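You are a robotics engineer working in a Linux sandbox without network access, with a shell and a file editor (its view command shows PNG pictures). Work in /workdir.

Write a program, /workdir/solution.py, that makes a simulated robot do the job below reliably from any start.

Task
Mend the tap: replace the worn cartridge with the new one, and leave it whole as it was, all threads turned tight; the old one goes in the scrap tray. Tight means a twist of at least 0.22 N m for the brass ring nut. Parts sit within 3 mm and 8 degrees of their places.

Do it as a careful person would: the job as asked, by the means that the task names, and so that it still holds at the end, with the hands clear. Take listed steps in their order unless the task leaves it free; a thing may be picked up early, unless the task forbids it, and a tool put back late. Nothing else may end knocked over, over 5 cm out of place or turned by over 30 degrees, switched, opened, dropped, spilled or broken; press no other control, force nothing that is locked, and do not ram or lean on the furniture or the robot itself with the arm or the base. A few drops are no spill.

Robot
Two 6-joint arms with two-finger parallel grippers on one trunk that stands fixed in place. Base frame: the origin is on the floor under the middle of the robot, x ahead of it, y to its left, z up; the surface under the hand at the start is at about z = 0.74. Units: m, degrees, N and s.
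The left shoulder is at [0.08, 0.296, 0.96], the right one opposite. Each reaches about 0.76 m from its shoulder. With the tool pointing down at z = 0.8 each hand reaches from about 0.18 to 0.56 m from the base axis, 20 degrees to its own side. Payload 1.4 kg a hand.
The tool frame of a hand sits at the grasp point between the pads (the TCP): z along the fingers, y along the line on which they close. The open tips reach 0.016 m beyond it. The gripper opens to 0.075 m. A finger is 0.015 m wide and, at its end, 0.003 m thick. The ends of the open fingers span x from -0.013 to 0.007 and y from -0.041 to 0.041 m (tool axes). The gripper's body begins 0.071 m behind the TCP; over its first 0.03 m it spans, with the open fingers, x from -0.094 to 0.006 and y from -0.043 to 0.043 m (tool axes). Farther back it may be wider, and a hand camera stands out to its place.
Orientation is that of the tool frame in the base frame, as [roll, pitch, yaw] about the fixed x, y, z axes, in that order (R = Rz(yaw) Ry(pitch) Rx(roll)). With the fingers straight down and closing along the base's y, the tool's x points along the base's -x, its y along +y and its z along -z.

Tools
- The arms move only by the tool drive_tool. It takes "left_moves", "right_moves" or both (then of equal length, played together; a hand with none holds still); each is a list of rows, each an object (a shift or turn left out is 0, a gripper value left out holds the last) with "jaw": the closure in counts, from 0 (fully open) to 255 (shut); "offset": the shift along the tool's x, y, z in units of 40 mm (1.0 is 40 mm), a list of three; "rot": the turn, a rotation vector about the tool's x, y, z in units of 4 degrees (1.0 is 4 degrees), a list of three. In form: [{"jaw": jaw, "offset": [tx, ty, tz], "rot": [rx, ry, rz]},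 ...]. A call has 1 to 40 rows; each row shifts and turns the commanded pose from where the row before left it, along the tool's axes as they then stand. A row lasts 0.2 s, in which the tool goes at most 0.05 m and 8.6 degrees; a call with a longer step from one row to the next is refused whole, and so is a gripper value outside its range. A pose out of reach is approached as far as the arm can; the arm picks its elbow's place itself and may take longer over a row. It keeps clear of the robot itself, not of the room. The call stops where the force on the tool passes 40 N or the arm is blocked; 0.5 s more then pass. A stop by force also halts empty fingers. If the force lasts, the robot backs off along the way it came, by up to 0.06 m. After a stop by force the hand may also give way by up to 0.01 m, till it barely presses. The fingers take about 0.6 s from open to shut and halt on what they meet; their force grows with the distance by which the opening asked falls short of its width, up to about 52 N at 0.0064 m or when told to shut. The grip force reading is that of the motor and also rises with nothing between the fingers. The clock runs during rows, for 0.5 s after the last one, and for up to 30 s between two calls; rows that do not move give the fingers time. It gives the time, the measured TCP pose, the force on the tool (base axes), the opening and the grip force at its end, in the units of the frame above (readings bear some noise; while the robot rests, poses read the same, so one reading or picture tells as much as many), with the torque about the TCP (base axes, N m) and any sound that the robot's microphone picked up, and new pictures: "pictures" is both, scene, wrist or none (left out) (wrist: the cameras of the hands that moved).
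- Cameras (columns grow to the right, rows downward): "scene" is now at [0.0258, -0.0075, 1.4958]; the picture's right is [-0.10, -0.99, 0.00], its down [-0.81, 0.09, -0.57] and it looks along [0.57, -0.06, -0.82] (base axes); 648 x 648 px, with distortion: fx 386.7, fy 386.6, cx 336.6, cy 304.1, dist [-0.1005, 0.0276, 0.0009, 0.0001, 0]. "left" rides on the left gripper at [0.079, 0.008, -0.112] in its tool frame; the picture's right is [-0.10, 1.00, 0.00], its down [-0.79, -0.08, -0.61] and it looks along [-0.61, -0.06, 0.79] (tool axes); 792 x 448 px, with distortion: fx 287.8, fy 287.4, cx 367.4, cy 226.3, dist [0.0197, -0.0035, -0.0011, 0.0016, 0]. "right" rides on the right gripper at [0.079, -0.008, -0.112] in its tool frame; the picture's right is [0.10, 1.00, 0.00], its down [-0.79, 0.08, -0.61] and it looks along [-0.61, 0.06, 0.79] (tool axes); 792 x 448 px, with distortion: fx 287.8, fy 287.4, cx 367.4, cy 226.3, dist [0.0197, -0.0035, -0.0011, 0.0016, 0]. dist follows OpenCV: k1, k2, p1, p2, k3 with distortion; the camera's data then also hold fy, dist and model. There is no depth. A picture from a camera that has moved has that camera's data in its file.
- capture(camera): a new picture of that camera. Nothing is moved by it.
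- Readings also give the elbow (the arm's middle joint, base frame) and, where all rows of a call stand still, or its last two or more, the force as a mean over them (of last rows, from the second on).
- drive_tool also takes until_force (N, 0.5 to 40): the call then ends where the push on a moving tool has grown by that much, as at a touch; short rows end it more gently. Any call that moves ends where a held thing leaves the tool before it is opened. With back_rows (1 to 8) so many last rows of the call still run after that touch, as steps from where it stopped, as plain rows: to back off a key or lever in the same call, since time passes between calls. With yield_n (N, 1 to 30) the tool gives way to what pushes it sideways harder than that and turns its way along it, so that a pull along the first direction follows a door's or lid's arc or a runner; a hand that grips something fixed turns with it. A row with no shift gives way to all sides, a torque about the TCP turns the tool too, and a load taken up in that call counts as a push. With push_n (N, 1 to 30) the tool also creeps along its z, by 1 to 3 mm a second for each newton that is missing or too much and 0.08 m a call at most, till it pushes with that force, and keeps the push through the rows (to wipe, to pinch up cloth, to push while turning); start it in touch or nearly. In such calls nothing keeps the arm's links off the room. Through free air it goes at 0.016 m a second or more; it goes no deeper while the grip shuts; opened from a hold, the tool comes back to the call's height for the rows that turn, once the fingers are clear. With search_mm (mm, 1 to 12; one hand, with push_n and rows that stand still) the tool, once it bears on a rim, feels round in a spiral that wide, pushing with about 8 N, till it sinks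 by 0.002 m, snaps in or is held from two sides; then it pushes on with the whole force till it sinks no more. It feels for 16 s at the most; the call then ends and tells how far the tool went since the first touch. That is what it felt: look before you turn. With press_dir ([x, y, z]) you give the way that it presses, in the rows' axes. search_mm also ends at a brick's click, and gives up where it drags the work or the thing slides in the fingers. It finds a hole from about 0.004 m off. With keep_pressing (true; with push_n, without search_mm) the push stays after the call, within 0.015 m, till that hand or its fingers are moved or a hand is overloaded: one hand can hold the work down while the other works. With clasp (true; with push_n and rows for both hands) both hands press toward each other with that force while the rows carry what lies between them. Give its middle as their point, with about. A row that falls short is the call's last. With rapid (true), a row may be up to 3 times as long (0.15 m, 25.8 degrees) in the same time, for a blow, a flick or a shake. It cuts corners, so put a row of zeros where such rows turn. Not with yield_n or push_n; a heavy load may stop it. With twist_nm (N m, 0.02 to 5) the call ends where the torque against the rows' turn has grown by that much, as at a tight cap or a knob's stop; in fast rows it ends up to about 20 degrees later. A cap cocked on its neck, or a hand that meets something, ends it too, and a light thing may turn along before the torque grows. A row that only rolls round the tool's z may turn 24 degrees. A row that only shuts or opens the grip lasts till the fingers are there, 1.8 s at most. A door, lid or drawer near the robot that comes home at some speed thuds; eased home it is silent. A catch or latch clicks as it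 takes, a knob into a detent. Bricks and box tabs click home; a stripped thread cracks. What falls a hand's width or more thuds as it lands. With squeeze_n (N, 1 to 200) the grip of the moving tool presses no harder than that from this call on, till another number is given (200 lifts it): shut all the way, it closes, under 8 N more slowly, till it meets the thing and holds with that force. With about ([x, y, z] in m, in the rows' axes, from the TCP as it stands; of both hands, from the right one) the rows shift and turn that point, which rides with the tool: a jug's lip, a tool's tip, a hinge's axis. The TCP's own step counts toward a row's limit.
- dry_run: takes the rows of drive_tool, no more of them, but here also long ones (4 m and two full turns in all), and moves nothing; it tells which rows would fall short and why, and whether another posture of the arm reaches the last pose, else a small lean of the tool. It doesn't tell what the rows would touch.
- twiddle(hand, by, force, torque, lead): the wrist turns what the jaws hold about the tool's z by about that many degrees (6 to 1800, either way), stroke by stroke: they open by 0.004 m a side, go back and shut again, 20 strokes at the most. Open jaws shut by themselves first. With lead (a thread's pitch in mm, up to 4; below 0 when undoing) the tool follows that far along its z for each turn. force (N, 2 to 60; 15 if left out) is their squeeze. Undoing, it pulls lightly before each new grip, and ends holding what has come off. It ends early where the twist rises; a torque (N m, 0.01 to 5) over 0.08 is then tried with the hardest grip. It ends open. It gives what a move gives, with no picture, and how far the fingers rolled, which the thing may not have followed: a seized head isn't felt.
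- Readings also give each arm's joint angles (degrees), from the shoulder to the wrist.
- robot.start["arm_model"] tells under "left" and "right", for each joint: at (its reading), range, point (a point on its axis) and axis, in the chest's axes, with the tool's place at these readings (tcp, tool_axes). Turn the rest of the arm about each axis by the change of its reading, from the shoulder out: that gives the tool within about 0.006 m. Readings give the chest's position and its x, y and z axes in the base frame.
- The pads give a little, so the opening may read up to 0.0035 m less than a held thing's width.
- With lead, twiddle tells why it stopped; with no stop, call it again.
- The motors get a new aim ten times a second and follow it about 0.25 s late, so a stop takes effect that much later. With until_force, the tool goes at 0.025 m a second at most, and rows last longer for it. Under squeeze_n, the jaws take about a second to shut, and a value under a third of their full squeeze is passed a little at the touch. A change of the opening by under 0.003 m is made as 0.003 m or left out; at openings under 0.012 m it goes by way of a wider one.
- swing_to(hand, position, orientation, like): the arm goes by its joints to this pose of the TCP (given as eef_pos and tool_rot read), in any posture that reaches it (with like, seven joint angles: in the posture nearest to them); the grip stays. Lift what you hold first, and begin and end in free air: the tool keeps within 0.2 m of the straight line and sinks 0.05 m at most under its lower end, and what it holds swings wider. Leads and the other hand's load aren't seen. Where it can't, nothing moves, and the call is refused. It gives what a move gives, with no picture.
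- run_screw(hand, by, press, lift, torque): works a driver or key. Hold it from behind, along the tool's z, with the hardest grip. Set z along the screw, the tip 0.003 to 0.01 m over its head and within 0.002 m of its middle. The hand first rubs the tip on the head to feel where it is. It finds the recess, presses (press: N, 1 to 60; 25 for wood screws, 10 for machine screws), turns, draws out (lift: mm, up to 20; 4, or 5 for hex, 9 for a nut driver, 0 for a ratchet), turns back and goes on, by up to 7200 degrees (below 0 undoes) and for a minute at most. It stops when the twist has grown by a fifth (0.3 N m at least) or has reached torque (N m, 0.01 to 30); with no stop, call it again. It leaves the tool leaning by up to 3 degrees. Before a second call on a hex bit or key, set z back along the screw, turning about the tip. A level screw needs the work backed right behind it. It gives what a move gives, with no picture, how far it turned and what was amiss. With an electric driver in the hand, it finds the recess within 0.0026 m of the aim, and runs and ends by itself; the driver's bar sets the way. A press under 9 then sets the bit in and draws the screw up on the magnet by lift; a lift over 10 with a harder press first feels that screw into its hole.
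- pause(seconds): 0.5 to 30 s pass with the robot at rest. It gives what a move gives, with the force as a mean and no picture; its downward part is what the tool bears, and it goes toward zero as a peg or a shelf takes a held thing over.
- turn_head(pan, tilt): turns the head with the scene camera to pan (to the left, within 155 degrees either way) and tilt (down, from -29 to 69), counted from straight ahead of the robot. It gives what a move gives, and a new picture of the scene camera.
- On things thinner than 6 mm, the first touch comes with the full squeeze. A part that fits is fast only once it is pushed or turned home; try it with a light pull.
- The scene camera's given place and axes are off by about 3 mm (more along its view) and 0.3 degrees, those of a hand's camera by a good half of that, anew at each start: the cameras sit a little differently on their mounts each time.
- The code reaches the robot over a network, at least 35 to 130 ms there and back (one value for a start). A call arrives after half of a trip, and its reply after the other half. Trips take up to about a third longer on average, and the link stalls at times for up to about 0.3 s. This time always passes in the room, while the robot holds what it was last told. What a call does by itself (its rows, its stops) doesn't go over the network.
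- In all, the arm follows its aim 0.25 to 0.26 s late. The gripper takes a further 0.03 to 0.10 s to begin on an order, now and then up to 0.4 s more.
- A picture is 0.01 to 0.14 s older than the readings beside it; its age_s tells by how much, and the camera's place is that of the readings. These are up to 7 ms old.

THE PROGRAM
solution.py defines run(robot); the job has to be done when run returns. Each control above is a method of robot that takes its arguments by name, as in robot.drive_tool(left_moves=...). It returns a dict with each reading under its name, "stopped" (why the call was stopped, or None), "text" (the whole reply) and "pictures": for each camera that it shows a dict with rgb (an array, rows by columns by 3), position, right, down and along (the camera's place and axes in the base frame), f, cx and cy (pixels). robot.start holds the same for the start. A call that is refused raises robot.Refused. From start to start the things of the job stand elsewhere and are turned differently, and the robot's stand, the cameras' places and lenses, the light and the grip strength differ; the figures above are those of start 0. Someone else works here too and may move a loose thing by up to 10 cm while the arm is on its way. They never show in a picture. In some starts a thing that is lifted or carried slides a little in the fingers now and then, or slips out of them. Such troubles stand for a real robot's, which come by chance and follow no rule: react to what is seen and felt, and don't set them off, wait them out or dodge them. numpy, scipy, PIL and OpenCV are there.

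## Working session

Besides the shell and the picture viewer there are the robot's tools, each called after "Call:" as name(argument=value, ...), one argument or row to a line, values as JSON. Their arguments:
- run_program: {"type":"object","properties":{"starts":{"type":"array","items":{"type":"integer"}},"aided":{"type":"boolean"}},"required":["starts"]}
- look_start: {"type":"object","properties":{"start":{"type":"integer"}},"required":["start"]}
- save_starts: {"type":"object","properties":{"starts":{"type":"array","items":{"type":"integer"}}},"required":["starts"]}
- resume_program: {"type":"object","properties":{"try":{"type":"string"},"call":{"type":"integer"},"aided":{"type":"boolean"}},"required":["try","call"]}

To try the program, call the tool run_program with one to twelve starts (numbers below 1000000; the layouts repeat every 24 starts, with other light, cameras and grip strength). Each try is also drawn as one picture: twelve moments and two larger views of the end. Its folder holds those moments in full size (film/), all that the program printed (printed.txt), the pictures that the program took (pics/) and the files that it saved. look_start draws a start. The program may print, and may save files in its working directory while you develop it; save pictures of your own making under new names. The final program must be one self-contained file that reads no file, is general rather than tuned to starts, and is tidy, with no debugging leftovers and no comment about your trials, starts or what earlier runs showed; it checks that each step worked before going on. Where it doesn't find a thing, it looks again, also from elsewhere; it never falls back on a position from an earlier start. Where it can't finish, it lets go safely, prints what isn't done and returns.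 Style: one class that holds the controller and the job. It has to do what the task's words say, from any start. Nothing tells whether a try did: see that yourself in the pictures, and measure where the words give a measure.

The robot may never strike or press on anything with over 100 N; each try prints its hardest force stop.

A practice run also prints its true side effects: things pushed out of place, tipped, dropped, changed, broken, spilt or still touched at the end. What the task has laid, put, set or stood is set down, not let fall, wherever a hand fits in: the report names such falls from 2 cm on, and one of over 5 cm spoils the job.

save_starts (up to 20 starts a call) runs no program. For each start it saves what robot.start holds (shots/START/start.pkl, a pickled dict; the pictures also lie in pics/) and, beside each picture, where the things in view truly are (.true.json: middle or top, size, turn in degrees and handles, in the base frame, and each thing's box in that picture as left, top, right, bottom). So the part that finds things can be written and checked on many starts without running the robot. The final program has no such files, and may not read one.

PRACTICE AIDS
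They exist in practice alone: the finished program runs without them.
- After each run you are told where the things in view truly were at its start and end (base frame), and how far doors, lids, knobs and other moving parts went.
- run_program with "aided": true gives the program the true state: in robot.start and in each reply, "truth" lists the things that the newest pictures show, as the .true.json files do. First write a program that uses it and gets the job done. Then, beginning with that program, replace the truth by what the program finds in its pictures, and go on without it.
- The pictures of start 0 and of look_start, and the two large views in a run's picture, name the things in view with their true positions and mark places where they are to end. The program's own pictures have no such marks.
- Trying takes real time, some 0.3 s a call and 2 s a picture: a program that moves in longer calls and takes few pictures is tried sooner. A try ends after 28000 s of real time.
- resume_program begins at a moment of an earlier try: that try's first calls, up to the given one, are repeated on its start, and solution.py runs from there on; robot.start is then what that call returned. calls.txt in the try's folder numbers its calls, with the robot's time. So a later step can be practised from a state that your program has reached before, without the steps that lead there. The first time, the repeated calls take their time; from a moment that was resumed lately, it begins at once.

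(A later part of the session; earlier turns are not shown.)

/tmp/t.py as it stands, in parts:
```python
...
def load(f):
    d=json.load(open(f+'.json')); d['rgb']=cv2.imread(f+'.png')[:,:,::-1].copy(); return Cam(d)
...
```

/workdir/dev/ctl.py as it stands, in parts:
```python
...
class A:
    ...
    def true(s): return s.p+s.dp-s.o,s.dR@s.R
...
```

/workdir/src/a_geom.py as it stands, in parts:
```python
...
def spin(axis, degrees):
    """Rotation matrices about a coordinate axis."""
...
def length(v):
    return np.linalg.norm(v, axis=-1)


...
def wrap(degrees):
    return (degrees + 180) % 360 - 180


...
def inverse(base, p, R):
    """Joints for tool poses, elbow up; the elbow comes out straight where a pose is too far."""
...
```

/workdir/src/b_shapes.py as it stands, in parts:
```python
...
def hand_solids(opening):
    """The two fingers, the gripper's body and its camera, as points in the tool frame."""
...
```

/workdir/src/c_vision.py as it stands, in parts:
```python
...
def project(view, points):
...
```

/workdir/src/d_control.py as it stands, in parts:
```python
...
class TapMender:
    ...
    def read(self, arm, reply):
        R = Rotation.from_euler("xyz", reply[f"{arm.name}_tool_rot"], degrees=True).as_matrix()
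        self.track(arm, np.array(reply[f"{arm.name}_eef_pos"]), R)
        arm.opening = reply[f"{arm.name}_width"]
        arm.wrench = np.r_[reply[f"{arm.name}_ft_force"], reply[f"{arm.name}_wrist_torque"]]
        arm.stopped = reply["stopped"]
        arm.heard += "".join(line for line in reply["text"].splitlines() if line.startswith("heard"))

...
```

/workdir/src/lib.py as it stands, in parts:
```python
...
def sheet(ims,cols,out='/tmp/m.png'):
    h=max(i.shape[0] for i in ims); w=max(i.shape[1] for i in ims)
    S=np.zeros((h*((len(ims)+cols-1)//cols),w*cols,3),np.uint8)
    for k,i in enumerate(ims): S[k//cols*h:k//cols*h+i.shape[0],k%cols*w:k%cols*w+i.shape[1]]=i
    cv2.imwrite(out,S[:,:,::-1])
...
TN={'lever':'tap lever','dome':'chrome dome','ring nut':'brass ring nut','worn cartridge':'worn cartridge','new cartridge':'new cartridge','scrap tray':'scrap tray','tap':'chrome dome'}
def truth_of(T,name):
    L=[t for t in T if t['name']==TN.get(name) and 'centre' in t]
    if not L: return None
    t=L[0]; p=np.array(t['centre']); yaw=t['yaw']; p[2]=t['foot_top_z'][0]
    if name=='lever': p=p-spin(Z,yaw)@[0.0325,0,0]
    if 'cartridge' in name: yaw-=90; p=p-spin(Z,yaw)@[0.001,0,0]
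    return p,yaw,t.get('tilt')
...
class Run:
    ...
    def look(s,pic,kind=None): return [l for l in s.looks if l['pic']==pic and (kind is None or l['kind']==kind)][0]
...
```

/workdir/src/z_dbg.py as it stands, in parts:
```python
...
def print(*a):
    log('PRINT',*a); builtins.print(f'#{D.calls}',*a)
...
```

```bash
cd /workdir; cat > /tmp/t13.py <<'E'
exec(open('/workdir/src/lib.py').read())
out=pickle.load(open('/workdir/runs/029_start0/hand.pkl','rb'))
ims=[]
for v,(p,R),w,h in out:
    im=np.clip(255*(v.rgb/255)**0.55,0,255).astype(np.uint8); z=2
    im=cv2.resize(im,None,fx=z,fy=z,interpolation=cv2.INTER_CUBIC)
    for pts in hand_solids(w):
        u=(project(v,p+pts@R.T)+0.5)*z-0.5
        cv2.polylines(im,[cv2.convexHull(np.rint(u).astype(np.int32))],True,(255,255,0),1)
    c=((project(v,p+R@[-0.03,0,-0.05])+0.5)*z).astype(int)
    im=cv2.copyMakeBorder(im,300,300,300,300,0)[c[1]+300-230:c[1]+300+230,c[0]+300-260:c[0]+300+260][::-1,::-1].copy()
    ims.append(im)
sheet(ims,3)
E
python3 /tmp/t13.py
```

```text
(no output)
```

View /tmp/m.png

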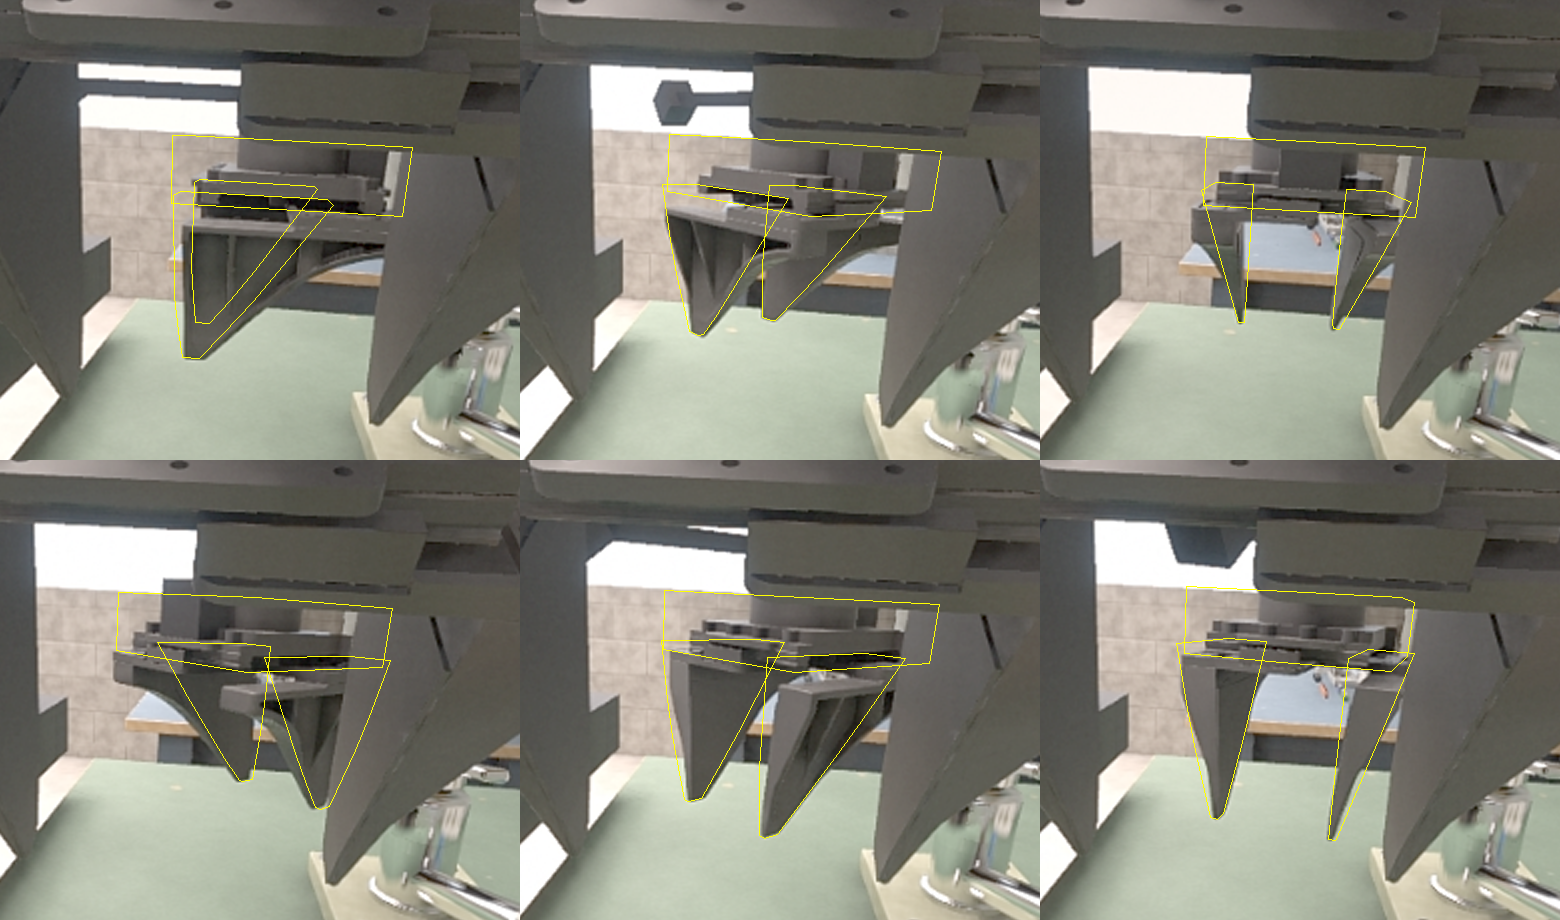

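```bash
cd /workdir; cat /tmp/t5.py; cat > /tmp/t14.py <<'E'
exec(open('/workdir/src/lib.py').read())
for s in range(24):
    T=json.load(open(f'/workdir/shots/{s}/pics/000_scene.true.json'))['things']
    for n in ('left','right'): T+=json.load(open(f'/workdir/shots/{s}/pics/000_{n}.true.json'))['things']
    d=truth_of(T,'dome'); c=truth_of(T,'new cartridge'); t=truth_of(T,'scrap tray')
    if not d or not c or not t: print(s,'missing'); continue
    R=spin(Z,d[1]); base=np.array([0.06,0.3*np.sign(d[0][1]),0])
    print(s,'tap',d[0][:2],d[1],'cart(tapframe)',((c[0]-d[0])@R)[:2]*1e3,'key',wrap(c[1]-d[1]),'reach %.2f %.2f'%(length((c[0]-base)[:2]),length((c[0]-base*[1,-1,1])[:2])),'tray',((t[0]-d[0])@R)[:2]*1e3,wrap(t[1]-d[1]),'reach %.2f %.2f'%(length((t[0]-base)[:2]),length((t[0]-base*[1,-1,1])[:2])), sorted({x['name'] for x in T}-set(TN.values())))
E
python3 /tmp/t14.py
```

```text
exec(open('/workdir/src/lib.py').read())
exec(''.join(open(f'/workdir/src/{f}.py').read() for f in ('d_control','e_look','f_job')))
ims=[]
for i in range(24):
    o=pickle.load(open(glob.glob(f'/workdir/runs/02[01]_start{i}/survey.pkl')[0],'rb'))
    rb=Record(start=pickle.load(open(f'/workdir/shots/{i}/start.pkl','rb')),turn_head=lambda **k:o)
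    J=TapMender(rb)
    for a in J.arms: a.q=a.motor=HOME*[a.side,1,1,1,1,1]
    t0=time.time(); J.survey(); a=J.main
    out=[i,a.name,f'{wrap(J.tap.yaw):.0f}',len(J.spots),np.unique(J.clutter.top).round(2),f'{time.time()-t0:.1f}s']
    for p in J.parts:
        c=J.tap_costs(p); out+=[p.name[:4],'%d,%d'%J.cheapest(c),f'{c.min():.1f}']
    for b in J.arms:
        c=J.grip_costs(b,J.new,J.new.p); out+=['| new','%d,%d'%J.cheapest(c),f'{c.min():.1f}']
        c=J.grip_costs(b,J.worn,J.tray.p+0.004*UP); out+=['tray','%d,%d'%J.cheapest(c),f'{c.min():.1f}']
    print(*out)
    if i in (0,5,9,15,8,19):
        v=next(J.scene_views()); im=draw(v,[],size=490); z=490/648
        for u in project(v,J.spots): cv2.circle(im,tuple((u*z).astype(int)),0,(255,255,255))
        G=table_grid(J.tap.p,0.8,CELL)
        for u in project(v,G[J.clutter.aside==0]): cv2.circle(im,tuple((u*z).astype(int)),0,(255,0,255))
        ims.append(im)
sheet(ims,3)
0 tap [0.49 0.2 ] -90.0 cart(tapframe) [155.58  99.09] key 65.0 reach 0.59 0.63 tray [472.   9.] -15.0 reach 0.72 0.44 ['60 mm tile wedge']
1 tap [0.49 0.2 ] -90.0 cart(tapframe) [ 338.21 -119.38] key -38.0 reach 0.54 0.35 tray [371.  63.] -39.0 reach 0.68 0.51 ['60 mm tile wedge']
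2 tap [0.54 0.3 ] -90.0 cart(tapframe) [406.53 -89.15] key -122.0 reach 0.56 0.44 tray [574. -48.] -9.0 reach 0.72 0.43 ['60 mm tile wedge']
3 tap [0.49 0.25] -90.0 cart(tapframe) [378.93  83.64] key 159.0 reach 0.67 0.54 tray [534. -78.] -1.0 reach 0.68 0.35 ['60 mm tile wedge', 'leaflet']
4 tap [0.49 0.3 ] -90.0 cart(tapframe) [416.62 -18.79] key 128.0 reach 0.59 0.45 tray [267. -35.] 4.0 reach 0.48 0.52 ['60 mm tile wedge']
5 tap [0.49 0.25] -90.0 cart(tapframe) [102.42 116.09] key 115.0 reach 0.57 0.71 tray [494.  70.] -33.0 reach 0.74 0.50 ['60 mm tile wedge']
6 tap [0.49 0.3 ] -90.0 cart(tapframe) [  62.26 -152.03] key -105.0 reach 0.28 0.61 tray [440. -52.] 22.0 reach 0.58 0.41 ['60 mm tile wedge']
7 tap [0.49 0.35] -90.0 cart(tapframe) [153.6  38.2] key 127.0 reach 0.48 0.68 tray [541. -45.] 36.0 reach 0.62 0.40 ['60 mm tile wedge']
8 tap [0.49 0.25] -90.0 cart(tapframe) [298.29 115.96] key -107.0 reach 0.65 0.60 tray [491. 114.] 31.0 reach 0.77 0.55 ['60 mm tile wedge']
9 tap [ 0.52 -0.24] -135.0 cart(tapframe) [156.03  88.83] key 76.0 reach 0.43 0.83 tray [188.09 -24.04] -75.0 reach 0.32 0.73 ['leaflet']
10 missing
11 tap [0.49 0.35] -90.0 cart(tapframe) [369.21  26.38] key 38.0 reach 0.56 0.54 tray [ 313. -166.] -13.0 reach 0.37 0.43 ['60 mm tile wedge']
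12 tap [0.49 0.3 ] -90.0 cart(tapframe) [296.56  -1.1 ] key -64.0 reach 0.52 0.53 tray [426.  44.] 177.0 reach 0.64 0.50 ['60 mm tile wedge']
13 tap [0.49 0.35] -90.0 cart(tapframe) [270.24 -13.97] key 104.0 reach 0.47 0.56 tray [409.  93.] 9.0 reach 0.63 0.58 ['60 mm tile wedge']
14 tap [0.49 0.2 ] -90.0 cart(tapframe) [253.56  51.1 ] key 64.0 reach 0.60 0.54 tray [409. 113.] 86.0 reach 0.74 0.55 ['60 mm tile wedge']
15 missing
16 tap [0.49 0.25] -90.0 cart(tapframe) [420.56 -14.1 ] key -64.0 reach 0.63 0.44 tray [549. -48.] 10.0 reach 0.71 0.38 ['60 mm tile wedge']
17 tap [0.49 0.25] -90.0 cart(tapframe) [133.64 -31.77] key 130.0 reach 0.44 0.58 tray [561.  87.] 29.0 reach 0.80 0.52 ['60 mm tile wedge']
18 tap [0.49 0.35] -90.0 cart(tapframe) [311.74  48.03] key 75.0 reach 0.55 0.59 tray [ 441. -112.] -2.0 reach 0.50 0.38 ['60 mm tile wedge']
19 tap [0.49 0.25] -90.0 cart(tapframe) [200.56  51.17] key 124.0 reach 0.54 0.59 tray [501. 119.] -16.0 reach 0.78 0.55 ['60 mm tile wedge']
20 tap [0.49 0.2 ] -90.0 cart(tapframe) [217.46  54.16] key 57.0 reach 0.58 0.56 tray [ 184. -189.] -7.0 reach 0.37 0.40 ['60 mm tile wedge']
21 tap [0.49 0.25] -90.0 cart(tapframe) [233.14  -2.01] key -98.0 reach 0.51 0.53 tray [419. -94.] 77.0 reach 0.58 0.36 ['60 mm tile wedge']
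22 tap [0.54 0.25] -90.0 cart(tapframe) [163.01 -48.12] key 7.0 reach 0.48 0.58 tray [ 481. -104.] 7.0 reach 0.65 0.38 ['60 mm tile wedge']
23 tap [0.49 0.25] -90.0 cart(tapframe) [352.04 -58.29] key 17.0 reach 0.55 0.42 tray [418.  80.] 151.0 reach 0.69 0.53 ['60 mm tile wedge']
```

```bash
cd /workdir/src; ./lg 027_start13 "put_on(new" 75 'sight_tap|settle'; echo; ./lg 027_start5 "scrap(worn" 100 'sight_tap'
```

```text
> put_on(new cartridge) #192 t287.4
  travel(right) #193 t294.3 r p[-478.4 -914.8 261.6] h-97 tl10.1,-1.4 w57.5 F[1.8 0.8 1.3] Tz-0.03
  > pick(left,new cartridge) #193 t294.3
    travel(left,0.058) #194 t302.4 l p[-16.7 -274.3 109.1] h-140 tl5.4,0.3 w58.4 F[-7.2 5. -0.1] Tz0.02
    > find(left,new cartridge) #194 t302.4
      sight_thing(new cartridge,0.13,left) pic 37 True [(40, 0.68)] [-14.6 -272.5 0.] 13 ERR [-0.6 -2.2 0.] yaw -0.6 tilt 0.0/0
    sight_thing(new cartridge,0,left) pic 38 True [(47, 0.72)] [-13.8 -272.5 0.] 13 ERR [0.2 -2.3 0.] yaw -1.4 tilt 0.0/0
    sight_thing(new cartridge,0,left) pic 39 True [(72, 0.78)] [-14.9 -273.6 0.] 13 ERR [-0.9 -3.4 0.] yaw -0.9 tilt 0.0/0
    grasp(left,new cartridge) #206 t311.8 l p[-16.8 -274.4 38.2] h-140 tl5.0,-0.3 w33.3 F[3.8 -2.3 -0.3] Tz0.00
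    rise(left,0.113) #207 t313.3 l p[-20. -272.5 108.6] h-140 tl5.3,-0.9 w33.3 F[0.4 -0.2 -2.2] Tz-0.03
    sight_held(left) pic 40 True [(61, 0.76)] hold [7.4 0.3 36.7] x [1.8 1.2 1. 0.1 -0.9 -0.4] ERR [-0.9 -2.5 1.5] yaw -0.3 tilt 0.4/0
  > offer(new cartridge,0.073) #208 t313.3
    !! 209 ['heard: thud', 'stopped in row 5 (left hand): the held thing left the tool; the commanded pose is now the measured one']
PRINT Setback while fitting the new cartridge: the new cartridge slipped out of the fingers
> recover() #209 t315.5
  rise(left,0.17) #210 t316.7 l p[4.6 -237.3 190.4] h-120 tl3.8,9.4 w57.7 F[-2.7 1.6 -1.] Tz0.01
  rise(right,0.17) #211 t317.5 r p[-478.9 -914.5 260.5] h-97 tl9.9,-1.4 w57.5 F[0.5 -0.1 -1.] Tz-0.02
  > find(left,new cartridge) #211 t317.5
    sight_thing(new cartridge,0.13,left) pic 41 True [(36, 0.8)] [-6.6 -242.6 0.] -120 ERR [-0.7 -2.2 0.] yaw -146.0 tilt 0.0/0
> put_on(new cartridge) #212 t317.5
  > pick(left,new cartridge) #212 t317.5
    travel(left,0.058) #213 t324.3 l p[-5.8 -242.3 111.9] h60 tl5.1,-0.2 w57.7 F[-5.1 1.6 -0.5] Tz-0.05
    > find(left,new cartridge) #213 t324.3
      sight_thing(new cartridge,0.13,left) pic 42 True [(42, 0.89)] [-6.8 -242.3 0.] -30 ERR [-0.9 -1.9 0.] yaw -56.0 tilt 0.0/0
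  > pick(left,new cartridge) #214 t324.3
    travel(left,0.058) #215 t327.2 l p[-9.3 -240.4 115.6] h80 tl5.1,0.4 w57.7 F[-2.6 1. 0.6] Tz0.00
    > find(left,new cartridge) #215 t327.2
      sight_thing(new cartridge,0.13,left) pic 43 True [(43, 0.91)] [-7.4 -243.2 0.] -30 ERR [-1.5 -2.8 0.] yaw -56.0 tilt 0.0/0
    sight_thing(new cartridge,0,left) pic 44 True [(46, 0.74)] [-7. -243.1 0.] -30 ERR [-1.1 -2.7 0.] yaw -56.0 tilt 0.0/0
    sight_thing(new cartridge,0,left) pic 45 True [(64, 0.75)] [-7.3 -243.5 0.] -30 ERR [-1.4 -3. 0.] yaw -56.0 tilt 0.0/0
    grasp(left,new cartridge) #224 t333.9 l p[-6.8 -241.8 37.3] h80 tl5.0,-0.0 w34.2 F[3.8 -1.3 -0.4] Tz0.03
    rise(left,0.113) #225 t335.5 l p[-10.1 -240.7 111.1] h80 tl5.2,0.6 w34.2 F[0. 0.4 -2.5] Tz0.03
    sight_held(left) pic 46 False [(43, 0.66)] hold [4.2 0.3 36.5] x [-0.2 0.8 0.5 0.6 0. -0.9] ERR [-0.5 -2.1 1.2] yaw -59.0 tilt 1.2/1
  > park(left,left,180) #226 t335.5
    travel(left) #227 t340.2 l p[-135.2 53.6 110.2] h-30 tl5.2,-0.0 w34.2 F[0.4 -0.4 0.7] Tz0.03
    sight_held(left) pic 47 False [(45, 0.69)] hold [4.3 0.3 36.4] x [0.7 -0. 0.7 -0.3 -0.5 -0.3] ERR [0.3 1.2 -1.3] yaw -58.4 tilt 0.7/0
    is_bare(left) True #228 t340.2 l p[-135.1 53.5 110.3] h-30 tl5.2,-0.1 w34.2 F[0.4 -0.4 0.7] Tz0.03
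    > set_down(left,-141) #228 t340.2
      sink(left) False #233 t344.9 l p[-139.8 54.2 34.3] h-31 tl4.1,-0.0 w34.2 F[-1.3 0.1 8.8] Tz0.02
      release(left,table) #235 t346.6 l p[-140.1 54.6 35.] h-31 tl4.0,0.1 w58.1 F[0.3 0.7 1.2] Tz0.02
      rise(left,0.113) #236 t348.2 l p[-142.4 53.7 112.4] h-31 tl3.9,-0.1 w58.1 F[0.6 0.2 -2.5] Tz0.00
  > pick(left,new cartridge) #236 t348.2
    travel(left,0.058) #237 t351.7 l p[-139.8 56.7 113.5] h40 tl5.3,0.2 w58.1 F[-1.5 -0.9 0.7] Tz0.01
    > find(left,new cartridge) #237 t351.7
      sight_thing(new cartridge,0.13,left) pic 48 True [(42, 0.78)] [-141.6 54.9 0.] 30 ERR [-0.4 1.9 0.] yaw 112.0 tilt 0.0/0
  > pick(left,new cartridge) #238 t351.7
    travel(left,0.058) #239 t357.4 l p[-140.9 54.2 112.9] h-100 tl0.2,0.0 w58.1 F[-0.7 1.4 0.9] Tz0.06
    > find(left,new cartridge) #239 t357.4
      sight_thing(new cartridge,0.13,left) pic 49 True [(40, 0.91)] [-140.6 55.4 0.] -40 ERR [0.5 2.4 0.] yaw 42.0 tilt 0.0/0
    travel(left,0.058) #241 t364.6 l p[-141.6 55.8 111.4] h90 tl5.2,0.1 w58.1 F[-3. -2. 0.1] Tz-0.04
    > find(left,new cartridge) #241 t364.6
      sight_thing(new cartridge,0.13,left) pic 50 True [(45, 0.76)] [-140.6 55.4 0.] -83 ERR [0.6 2.4 0.] yaw -1.3 tilt 0.0/0
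    travel(left,0.058) #243 t367.6 l p[-138.8 55.5 113.1] h50 tl4.9,-0.2 w58.1 F[-3.9 -0.7 -0.1] Tz-0.01
    > find(left,new cartridge) #243 t367.6
      sight_thing(new cartridge,0.13,left) pic 51 True [(46, 0.85)] [-140.8 54.2 0.] -30 ERR [0.3 1.2 0.] yaw 52.0 tilt 0.0/0
    travel(left,0.058) #245 t370.8 l p[-141.1 55. 114.6] h100 tl4.9,0.1 w58.1 F[0.3 0.5 1.2] Tz-0.02
    > find(left,new cartridge) #245 t370.8
      sight_thing(new cartridge,0.13,left) pic 52 True [(48, 0.79)] [-140.7 55.5 0.] -84 ERR [0.4 2.5 0.] yaw -1.8 tilt 0.0/0
  > pick(left,new cartridge) #246 t370.8
    travel(left,0.058) #247 t373.1 l p[-142.9 55. 109.1] h100 tl5.1,0.5 w58.1 F[-1.9 0.4 0.9] Tz0.03
    > find(left,new cartridge) #247 t373.1
      sight_thing(new cartridge,0.13,left) pic 53 True [(50, 0.85)] [-139.8 55. 0.] -84 ERR [1.3 2. 0.] yaw -1.7 tilt 0.0/0
    sight_thing(new cartridge,0,left) pic 54 True [(53, 0.82)] [-139.8 55.5 0.] -84 ERR [1.4 2.5 0.] yaw -1.8 tilt 0.0/0
    sight_thing(new cartridge,0,left) pic 55 True [(81, 0.85)] [-140.3 56.3 0.] -83 ERR [0.9 3.3 0.] yaw -1.3 tilt 0.0/0
    grasp(left,new cartridge) #253 t377.4 l p[-140.8 57.1 37.4] h100 tl5.1,-0.3 w33.5 F[-2. -0.9 3.] Tz-0.04
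    rise(left,0.113) #254 t379.0 l p[-143.1 55.7 113.1] h100 tl4.9,-0.1 w33.5 F[0.4 -0.9 -2.9] Tz-0.05
    sight_held(left) pic 56 True [(57, 0.74)] hold [4.3 0.3 37.5] x [-0.3 -0.1 -0.3 -0.9 -0.1 0.3] ERR [1.3 2.4 0.1] yaw -0.9 tilt 1.2/0
  > offer(new cartridge,0.073) #255 t379.0
    travel(left,None) #256 t383.1 l p[0.2 -0. 145.7] h3 tl6.0,-0.3 w33.5 F[-4.4 -0.4 -0.7] Tz0.03
    sight_held(left) pic 57 True [(66, 0.85)] hold [4.5 0.2 37.5] x [-0.2 0.2 -0.4 -0.1 1.3 0.4] ERR [2. -0. -2.] yaw -0.2 tilt 0.5/1
     held at [-0.2 0.4 107.9] ERR [1.8 0.4 -2.1] yaw -0.2 tilt 0.5/1
    > align() #261 t386.4
      sight_held(left) pic 58 True [(63, 0.81)] hold [4.5 0.2 37.2] x [-0.3 0.2 -0.1 -0.1 1.3 0.3] ERR [2.5 0.7 -1.2] yaw -0.6 tilt 0.1/2
       held at [0.3 0.7 88.5] ERR [2.3 0.7 -1.5] yaw -0.5 tilt 0.1/2
      sight_held(left) pic 59 True [(63, 0.81)] hold [4.4 0.2 37.6] x [-0.1 0.2 -0.5 -0.1 1.4 0.3] ERR [2.1 1.2 -2.3] yaw -0.5 tilt 0.2/2

> scrap(worn cartridge) #164 t237.5
  > park(left,right) #164 t237.5
    travel(left) #165 t242.1 l p[-211.4 -246.4 113.9] h-50 tl4.9,1.3 w33.7 F[-1.8 4.3 -0.2] Tz-0.07
    sight_held(left) pic 33 True [(34, 0.83)] hold [4. -0.1 39.5] x [0.3 -0.4 -1.9 -0.4 -0. 1.5] ERR [1.6 -0.2 -0.6] yaw 0.0 tilt 0.9/2
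    is_bare(left) True #166 t242.1 l p[-210.9 -246.9 114.1] h-50 tl4.9,1.3 w33.7 F[-1.8 4.3 -0.2] Tz-0.07
    > set_down(left,-219) #166 t242.1
      settle(left,0.002) False #169 t245.4 l p[-214.1 -247.7 45.6] h-50 tl4.8,0.5 w33.7 F[1.7 -1.3 -1.2] Tz-0.03
      sink(left) False #175 t250.2 l p[-215.5 -245.1 38.2] h-50 tl4.4,0.6 w33.7 F[0. 0.3 7.5] Tz-0.02
      release(left,table) #177 t252.0 l p[-215.1 -245.1 38.5] h-50 tl4.4,0.7 w57.8 F[0.1 0.9 0.4] Tz-0.04
      rise(left,0.113) #178 t253.6 l p[-215.6 -244.6 115.6] h-51 tl4.4,0.6 w57.8 F[-0.3 -0.8 -3.] Tz-0.01
  travel(left) #179 t259.5 l p[-459.7 326.6 255.3] h96 tl11.5,-1.8 w57.8 F[1.7 -0.2 1.2] Tz0.00
  > calibrate(right,1) #179 t259.5
    travel(right) #180 t267.3 r p[-84.4 -81. 152.1] h50 tl30.1,0.6 w75.0 F[6.1 8. 1.7] Tz-0.07
  > pick(right,worn cartridge) #181 t267.3
    travel(right,0.058) #182 t270.6 r p[-217.1 -240.6 113.2] h61 tl5.6,0.2 w58.0 F[-0.6 0. 2.1] Tz-0.05
    > find(right,worn cartridge) #182 t270.6
      sight_thing(worn cartridge,0.13,right) pic 35 True [(30, 0.86)] [-219.1 -229.2 0.] 1 ERR [-3.9 13.4 0.] yaw 0.0 tilt 0.0/0
    settle(right,0.003) True #185 t272.6 r p[-219.9 -228. 90.] h60 tl4.9,0.2 w58.0 F[0.3 0. 1.2] Tz-0.04
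    sight_thing(worn cartridge,0,right) pic 36 True [(34, 0.89)] [-221.5 -226.2 0.] -0 ERR [-6.2 16.5 0.] yaw 0.0 tilt 0.0/0
    settle(right,0.0015) True #187 t274.1 r p[-220.3 -224.5 40.] h60 tl5.0,-0.0 w58.0 F[0. -1.1 2.4] Tz0.07
    sight_thing(worn cartridge,0,right) pic 37 True [(45, 0.83)] [-223.7 -225.3 0.] 0 ERR [-8.5 17.3 0.] yaw 0.0 tilt 0.0/0
    settle(right) True #189 t275.0 r p[-222.7 -224.7 37.2] h60 tl4.8,0.1 w58.0 F[0. 0.5 1.5] Tz0.05
    grasp(right,worn cartridge) #190 t276.7 r p[-223. -224.7 36.8] h60 tl4.8,0.0 w36.3 F[1.3 0.3 2.2] Tz0.00
    rise(right,0.113) #191 t278.3 r p[-223.8 -226.7 111.3] h60 tl4.7,-0.3 w36.3 F[0.4 0.2 -3.9] Tz0.05
    sight_held(right) pic 38 True [(36, 0.86)] hold [3.4 -1.6 36.6] x [1.7 -0.3 0. -0.1 -0.6 2.6] ERR [-5.4 17.3 1.1] yaw 0.0 tilt 0.9/0
  travel(right) #193 t281.9 r p[107.3 -484.8 134.5] h59 tl10.7,-6.8 w36.3 F[-10.6 -1.1 -3.3] Tz-0.02
  > find(right,scrap tray) #193 t281.9
    sight_held(right) pic 39 True [(35, 0.85)] hold [3.5 -1.5 36.6] x [1.6 -0.3 0.3 -0.5 -0.8 2.6] ERR [38. 16.4 46.] yaw 0.0 tilt 10.1/2
    sight_thing(scrap tray,0.13,right) pic 39 False [(52, 0.49)]
    !! 195 ['stopped in row 4 (right hand): the force on the tool passed its limit at 40 N (the readings are from after the stop); the commanded pose is now the me']
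PRINT Setback while scrapping the worn cartridge: the right arm was stopped on its way
> recover() #195 t283.3
  rise(left,0.17) #196 t284.1 l p[-459.9 326.1 254.1] h96 tl11.1,-1.8 w57.8 F[0.4 -0.1 1.2] Tz-0.04
  !! 197 ['stopped in row 1 (right hand): the force on the tool passed its limit at 40 N (the readings are from after the stop); the commanded pose is now the me']
  rise(right,0.17) #197 t284.9 r p[82.1 -487.9 66.4] h50 tl5.6,-0.3 w36.3 F[7.7 0.8 0.1] Tz-0.02
  > park(right,right) #197 t284.9
    travel(right) #198 t289.4 r p[-122.7 -364.4 114.4] h30 tl5.8,0.2 w36.3 F[1.5 -0.1 0.2] Tz0.03
    sight_held(right) pic 40 True [(35, 0.85)] hold [3.5 -1.5 36.6] x [1.3 -1. 0.1 -0.5 -0.6 2.9] ERR [-10.4 12.9 -1.] yaw 0.0 tilt 1.5/2
    is_bare(right) True #199 t289.4 r p[-122. -364. 114.7] h30 tl5.9,0.2 w36.3 F[1.5 -0.1 0.2] Tz0.03
    > set_down(right,-26.7) #199 t289.4
      settle(right,0.002) True #201 t292.0 r p[-125.6 -365.2 41.6] h30 tl4.2,0.1 w36.3 F[4.5 2.5 -2.3] Tz0.02
      sink(right) False #206 t296.0 r p[-125. -363.5 34.5] h30 tl4.5,0.6 w36.3 F[1.2 1.1 7.7] Tz-0.09
      release(right,table) #208 t297.8 r p[-124.4 -363.1 35.1] h30 tl4.7,0.5 w58.3 F[1. -0.4 0.3] Tz-0.02
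      rise(right,0.113) #209 t299.4 r p[-124.8 -363.4 113.4] h30 tl4.7,0.6 w58.3 F[-0.4 -0.1 -1.9] Tz-0.01
> scrap(worn cartridge) #209 t299.4
  > pick(right,worn cartridge) #209 t299.4
    travel(right,0.058) #210 t302.2 r p[-125.7 -365.9 109.9] h30 tl5.2,-0.0 w58.3 F[-4. -2. 0.2] Tz0.02
    > find(right,worn cartridge) #210 t302.2
      sight_thing(worn cartridge,0.13,right) pic 41 True [(32, 0.86)] [-124.2 -367.5 0.] -1 ERR [-11.5 10.4 0.] yaw 0.0 tilt 0.0/0
    settle(right,0.003) True #212 t303.4 r p[-121.2 -365.6 93.7] h30 tl5.2,0.1 w58.3 F[-2.4 -1.3 1.4] Tz0.00
    sight_thing(worn cartridge,0,right) pic 42 True [(38, 0.93)] [-124.2 -367.5 0.] 1 ERR [-11.6 10.4 0.] yaw 0.0 tilt 0.0/0
    settle(right,0.0015) True #214 t304.9 r p[-123.2 -366.9 38.9] h29 tl4.9,-0.0 w58.3 F[0.4 -0.2 1.8] Tz0.03
    sight_thing(worn cartridge,0,right) pic 43 True [(48, 0.87)] [-125.7 -364.9 0.] 4 ERR [-13. 13.1 0.] yaw 0.0 tilt 0.0/0
    settle(right) True #218 t307.4 r p[-124.8 -364.6 37.8] h30 tl5.0,-0.2 w58.3 F[1.1 0. -0.2] Tz0.03
    grasp(right,worn cartridge) #219 t308.8 r p[-124.9 -364.5 37.8] h30 tl5.0,-0.2 w36.3 F[-0.8 -1.5 -0.1] Tz0.01
    rise(right,0.113) #220 t310.5 r p[-123.4 -363.9 113.] h30 tl5.3,-0.3 w36.3 F[-0.3 -0.5 -2.3] Tz-0.03
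    sight_held(right) pic 44 True [(36, 0.86)] hold [3.8 -1.6 36.7] x [1. -1.3 0.8 -0.5 -0.6 3.4] ERR [-10.5 13.2 1.6] yaw 0.0 tilt 1.0/0
  travel(right) #222 t313.0 r p[108.5 -485.2 135.3] h60 tl10.3,-6.9 w36.3 F[-4.9 -0.2 -0.6] Tz-0.02
  > find(right,scrap tray) #222 t313.0
    sight_held(right) pic 45 True [(36, 0.86)] hold [3.9 -1.6 36.8] x [1.3 -0.6 1. -0.7 -0.8 3.4] ERR [33.1 14.5 40.5] yaw 0.0 tilt 10.0/3
    sight_thing(scrap tray,0.13,right) pic 45 False [(30, 0.32)]
    travel(right) #224 t315.7 r p[43.7 -488.7 151.5] h10 tl4.4,-0.4 w36.3 F[8.7 1.3 -3.9] Tz0.06
    sight_held(right) pic 46 True [(36, 0.86)] hold [4.1 -1.6 36.5] x [0.3 -1.6 1. -0.6 -0.4 3.6] ERR [-8.3 9. 5.7] yaw 0.0 tilt 1.3/2
    sight_thing(scrap tray,0.22,right) pic 46 False [(47, 0.55)]
    !! 226 ['right hand out of reach, approached as far as the arm can: row 2 (row 2: joint 4 at its end (1 is at the shoulder); short by 0.006 m and 6.0 degrees)']
    travel(right) #226 t317.0 r p[29.7 -493.4 163.4] h15 tl2.3,-0.1 w36.3 F[5.1 1.6 -1.] Tz-0.05
    sight_held(right) pic 47 True [(35, 0.83)] hold [4.1 -1.6 36.5] x [0.4 -1.5 1.1 -0.4 -0.4 3.6] ERR [-13.2 8.8 2.8] yaw 0.0 tilt 2.5/2
    sight_thing(scrap tray,0.22,right) pic 47 False [(41, 0.51)]
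    !! 228 ['right hand out of reach, approached as far as the arm can: row 7 (row 7: joint 4 at its end (1 is at the shoulder); short by 0.007 m and 7.0 degrees)']
    travel(right) #228 t319.3 r p[37.9 -471.3 161.] h-25 tl4.0,-0.6 w36.3 F[-7.5 -0.9 -4.9] Tz0.08
    sight_held(right) pic 48 True [(35, 0.83)] hold [4.1 -1.6 36.6] x [-0.7 -1.4 1. -0.7 0.1 3.6] ERR [-12.6 9.4 1.] yaw 0.0 tilt 1.4/2
    sight_thing(scrap tray,0.22,right) pic 48 False [(36, 0.51)]
    !! 230 ['right hand out of reach, approached as far as the arm can: row 4 (row 4: joint 4 at its end (1 is at the shoulder); short by 0.021 m and 2.0 degrees)']
    travel(right) #230 t320.9 r p[20.1 -573.1 189.5] h-33 tl4.6,-2.7 w36.3 F[7.8 -1.2 -0.5] Tz0.00
    sight_thing(scrap tray,0.8) pic 49 True [(25, 0.86)] [70.1 -491.5 0.] 57 ERR [0.1 2.5 0.] yaw 179.9 tilt 0.0/0
  travel(right) #232 t326.1 r p[38.7 -477.9 125.3] h70 tl4.5,5.9 w36.3 F[-7.8 -1.5 -1.6] Tz-0.01
  > find(right,scrap tray) #232 t326.1
    sight_held(right) pic 50 True [(35, 0.83)] hold [3.8 -1.5 37.1] x [1.6 -0.3 0.4 0.4 -0.7 2.6] ERR [-13. 11.7 0.8] yaw 0.0 tilt 5.6/5
    sight_thing(scrap tray,0.13,right) pic 50 True [(70, 0.86)] [57.3 -487. 0.] 58 ERR [-12.7 7. 0.] yaw -179.0 tilt 0.0/0
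  > set_down(right,-13.1,tray) #233 t326.1
    settle(right,0.002) False #236 t330.9 r p[56.4 -486.5 45.5] h10 tl4.4,0.3 w36.3 F[-0.3 0. -1.5] Tz0.02
    sink(right) False #242 t335.9 r p[57.8 -486.9 40.6] h10 tl4.6,0.3 w36.3 F[7.3 0.3 1.] Tz-0.01
    release(right,tray) #244 t337.7 r p[61.8 -486.4 44.4] h10 tl5.5,0.3 w58.3 F[6.6 -0.2 0.1] Tz0.02
    rise(right,0.113) #245 t339.1 r p[63.4 -486.4 116.] h10 tl6.4,0.1 w58.3 F[-12.2 -1.7 -2.3] Tz0.01
> put_on(new cartridge) #245 t339.1
  travel(right) #246 t344.6 r p[-465.5 -765.9 265.4] h-94 tl4.2,-4.4 w58.3 F[0.6 -4.5 2.4] Tz-0.03
  > pick(left,new cartridge) #246 t344.6
    travel(left,0.058) #247 t351.8 l p[118.5 -97.4 106.5] h50 tl46.0,-0.9 w57.8 F[-3.6 2.4 0.5] Tz0.03
    > find(left,new cartridge) #247 t351.8
      sight_thing(new cartridge,0.13,left) pic 51 True [(55, 0.8)] [120. -100.2 0.] 50 ERR [3.9 2.2 0.] yaw 25.0 tilt 0.0/0
  > pick(left,new cartridge) #248 t351.8
    travel(left,0.058) #249 t358.2 l p[122.2 -99. 118.1] h-70 tl40.1,0.8 w57.8 F[-0.6 -0.7 1.9] Tz0.07
    > find(left,new cartridge) #249 t358.2
      sight_thing(new cartridge,0.13,left) pic 52 True [(53, 0.72)] [119.7 -104.2 0.] -10 ERR [3.7 -1.8 0.] yaw -35.0 tilt 0.0/0
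    settle(left,0.003) True #251 t359.4 l p[119.1 -104.9 89.1] h-70 tl39.9,-0.7 w57.8 F[-7.4 1.4 0.2] Tz0.01
    sight_thing(new cartridge,0,left) pic 53 True [(72, 0.89)] [119.5 -105.1 0.] -10 ERR [3.5 -2.7 0.] yaw -35.0 tilt 0.0/0
    settle(left,0.0015) False #257 t364.1 l p[120.5 -105.4 44.] h-70 tl39.9,0.3 w57.8 F[-1.2 0.2 1.3] Tz0.04
    sight_thing(new cartridge,0,left) pic 54 True [(68, 0.79)] [119.9 -103.7 0.] -10 ERR [3.8 -1.3 0.] yaw -35.0 tilt 0.0/0
    settle(left) True #261 t367.1 l p[120.3 -104.5 38.2] h-70 tl40.2,0.1 w57.8 F[7.5 -0.7 -1.3] Tz0.00
    grasp(left,new cartridge) #262 t368.3 l p[120.2 -104.5 38.1] h-70 tl40.2,0.1 w36.2 F[6.8 -1.6 -0.6] Tz0.03
```

```bash
cd /workdir; sed -n '191,197p' runs/027_start5/calls.txt | cut -c1-400; python3 - <<'E'
exec(open('/workdir/src/lib.py').read())
r=Run('027_start5')
for m in r.moves:
    if 190<=m[0]<=197 or 220<=m[0]<=233: print(m[0],m[1][0],'from',m[2],'motor',m[3],'aim',m[4])
l=r.look(39); print(l['arm'].errors)
f=r.files[38]; print(f); print(json.load(open(f+'.json')))
E
src/pv 0.8 2 027_start5:39,46
```

```text
191 278.3 s drive_tool
192 278.4 s capture
193 281.9 s drive_tool
194 282.0 s capture
195 283.3 s drive_tool
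196 284.1 s drive_tool
197 284.9 s drive_tool
190 r from [56.65 36.73 88.79 44.24 -4.87 -2.03] motor [56.68 36.75 88.87 44.11 -4.81 -1.7 ] aim [57.02 37.45 89.14 43.8  -4.36 -1.57]
191 r from [56.68 36.75 88.87 44.11 -4.81 -1.7 ] motor [56.75 28.39 83.23 58.21 -4.53 -1.83] aim [57.02 27.75 82.22 59.   -4.36 -1.57]
193 r from [56.63 28.46 83.25 58.23 -4.52 -1.95] motor [  6.62  65.99  10.99  85.63  -9.05 -51.28] aim [  6.49  67.59   9.94  95.43  -8.96 -51.86]
195 r from [  6.56  66.58   9.97  85.69  -9.03 -51.34] motor [  6.39  69.93  12.94  80.95  -8.25 -42.15] aim [  6.39  69.93  12.94  80.95  -8.25 -42.15]
196 l from [95.51  0.11 85.99 84.31  0.67  0.41] motor [95.57  0.34 86.02 84.45  0.66  0.36] aim [95.68  0.85 85.89 84.74  0.85  0.64]
197 r from [  6.39  69.93  12.94  80.95  -8.25 -42.15] motor [  6.36  70.18  18.09  81.95  -8.17 -42.17] aim [  6.36  70.18  18.09  81.95  -8.17 -42.17]
220 r from [28.53 33.32 95.05 41.23 -4.19  0.03] motor [28.57 24.65 88.75 55.89 -4.09  0.07] aim [28.69 23.76 88.53 56.48 -3.86  0.12]
222 r from [28.52 24.69 88.83 55.81 -4.12 -0.05] motor [  6.8   70.34   2.23  90.27  -8.47 -51.43] aim [  6.61  67.59  10.08  95.3   -8.74 -51.78]
224 r from [  6.73  69.41   3.81  88.93  -8.46 -51.5 ] motor [ 4.93 58.18 22.35 89.51 -4.29 -3.32] aim [ 4.57 53.03 26.47 91.26 -4.28 -3.1 ]
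226 r from [ 4.95 58.32 22.43 90.01 -4.27 -3.35] motor [ 4.9  55.97 24.06 92.17 -4.56 -8.83] aim [  3.75  52.51  26.9   91.88  -8.86 -54.62]
228 r from [ 4.85 56.17 23.7  92.36 -4.56 -8.91] motor [ 5.09 56.42 23.56 91.3  -1.79 31.48] aim [ 5.39 62.2  11.53 98.79  0.27 56.92]
230 r from [ 5.11 56.65 23.17 91.53 -1.77 31.55] motor [-6.88 51.33 26.44 93.65  0.16 27.15] aim [-95.48  -0.85  85.3   84.62   0.5   -0.4 ]
232 r from [-6.88 51.33 26.44 93.65  0.16 27.15] motor [  8.52  59.04  26.86  91.7  -10.97 -60.17] aim [  7.77  65.4   14.39  93.19  -9.17 -61.66]
[-0.5   0.83  0.31  4.37  4.49 -1.97 -0.   -0.   -0.    0.   -0.    0.    0.01  0.03  0.    0.    0.   -0.    0.32 -0.04 -0.05]
/workdir/runs/027_start5/pics/227_right
{'position': [0.5516, -0.3346, 0.965], 'right': [-0.8804, 0.441, -0.1743], 'down': [0.1291, 0.5767, 0.8067], 'along': [0.4562, 0.6877, -0.5647], 'f': 287.8, 'cx': 367.4, 'cy': 226.3, 'fy': 287.4, 'dist': [0.0197, -0.0035, -0.0011, 0.0016, 0], 'model': 'radial', 'age_s': 0.033}
```

View /tmp/m.png

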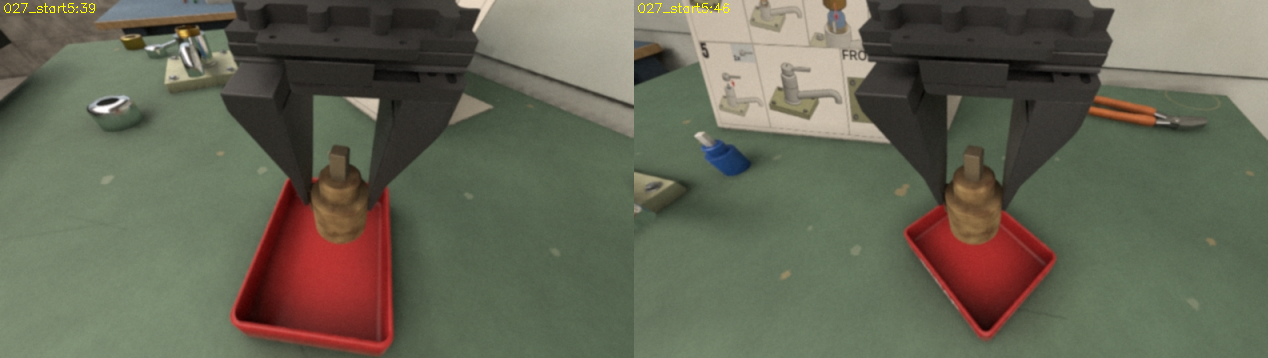

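```bash
cd /workdir; python3 - <<'E'
import pickle
s=pickle.load(open('shots/5/start.pkl','rb'))
m=s['arm_model']['right']
for k,v in m.items(): 
    if isinstance(v,list) and isinstance(v[0],dict):
        for j in v: print(j)
    else: print(k,v)
print(s['right_joint angles'], s['right_eef_pos'], s['right_tool_rot'],s['chest position'])
exec(open('/workdir/src/lib.py').read())
print(inverse(np.array([0.06,-0.3,0.96]),np.array(s['right_eef_pos']),Rotation.from_euler('xyz',s['right_tool_rot'],degrees=True).as_matrix()))
import glob
for d in sorted(glob.glob('runs/02[4-7]*')):
    try: r=Run(d[5:])
    except Exception as e: continue
    M=[m for m in r.moves if len(m)>4]
    mo=np.array([m[3] for m in M]); am=np.array([m[4] for m in M])
    print(d,'max wrist',mo[:,3].max(),'min elbow',mo[:,2].min(),[ (m[0],np.round(m[3][2:4],1).tolist(),np.round(m[4][2:4],1).tolist()) for m in M if abs(m[3][1:4].sum()-m[4][1:4].sum())>5.5 and abs(m[5][:3]).max()<12][:6])
E
```

```text
at [0.32, 26.52, 0.0, 93.37, 59.39, 90.48, -0.27]
range [[-148.0, 173.0], [-88.0, 118.0], [0.0, 0.0], [2.0, 175.0], [-88.0, 88.0], [2.0, 178.0], [-118.0, 118.0]]
point [[0.06, -0.3, -0.0409], [0.08, -0.2999, 0.0], [0.08, -0.2999, 0.0], [0.1979, -0.2992, 0.2362], [0.4402, -0.2978, 0.1662], [0.4806, -0.2976, 0.0927], [0.4416, -0.2982, 0.0569]]
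axis [[0.0, 0.0, 1.0], [-0.0056, 1.0, 0.0], [0.0, 0.0, 0.0], [-0.0056, 1.0, 0.0], [-0.0056, 1.0, 0.0], [-0.9999, -0.0056, -0.0127], [0.0128, -0.0083, -0.9999]]
slides [False, False, False, False, False, False, False]
tcp [0.3993, -0.2997, -0.0747]
tool_axes [[-0.9999, -0.0103, -0.0127], [-0.0102, 0.9999, -0.0085], [0.0128, -0.0083, -0.9999]]
[0.3, 26.5, 0.0, 93.4, 59.4, 90.5, -0.3] [0.3995, -0.2997, 0.8852] [-179.5, 0.7, -179.4] [0.0001, 0.0, 0.9601]
[ 0.33 26.61 79.51 73.18  0.5  -0.27]
runs/024_start4 max wrist 91.38001133421392 min elbow 53.73244112496552 []
runs/025_start13 max wrist 98.11224682924063 min elbow 3.701431895853799 [(239, [111.6, 24.4], [113.7, 27.2]), (240, [112.5, 27.3], [113.9, 31.5])]
runs/025_start4 max wrist 98.1151648444384 min elbow 14.723496772313707 []
runs/025_start6 max wrist 95.3628285293944 min elbow 42.45128634124335 [(252, [65.2, 65.8], [66.8, 66.0])]
runs/025_start9 max wrist 95.86998263475766 min elbow 26.010496328842162 [(143, [102.1, 43.0], [103.3, 45.5]), (144, [102.2, 42.9], [103.8, 44.9]), (145, [102.2, 42.8], [104.2, 44.3]), (191, [53.7, 80.6], [56.3, 81.1])]
runs/026_start6 max wrist 90.47960077500309 min elbow 42.38565792701416 []
runs/027_start13 max wrist 97.60008208852639 min elbow 22.40342910848958 [(290, [61.1, 68.3], [63.2, 67.8])]
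runs/027_start17 max wrist 97.38429969079327 min elbow 11.47675654504599 [(178, [11.5, 92.3], [12.3, 99.3])]
runs/027_start2 max wrist 99.77966639687885 min elbow 21.39144910082003 [(252, [71.6, 44.8], [73.7, 48.2]), (311, [42.8, 74.0], [44.3, 75.3])]
runs/027_start5 max wrist 97.47582606916149 min elbow 2.226122948194796 [(193, [11.0, 85.6], [9.9, 95.4]), (222, [2.2, 90.3], [10.1, 95.3])]
runs/027_start7 max wrist 99.52323829474628 min elbow 10.70983719092085 []
runs/027_start9 max wrist 96.76050032041715 min elbow 22.63716958445902 [(345, [45.7, 77.6], [48.3, 76.8]), (375, [41.9, 81.3], [43.4, 81.5])]
```

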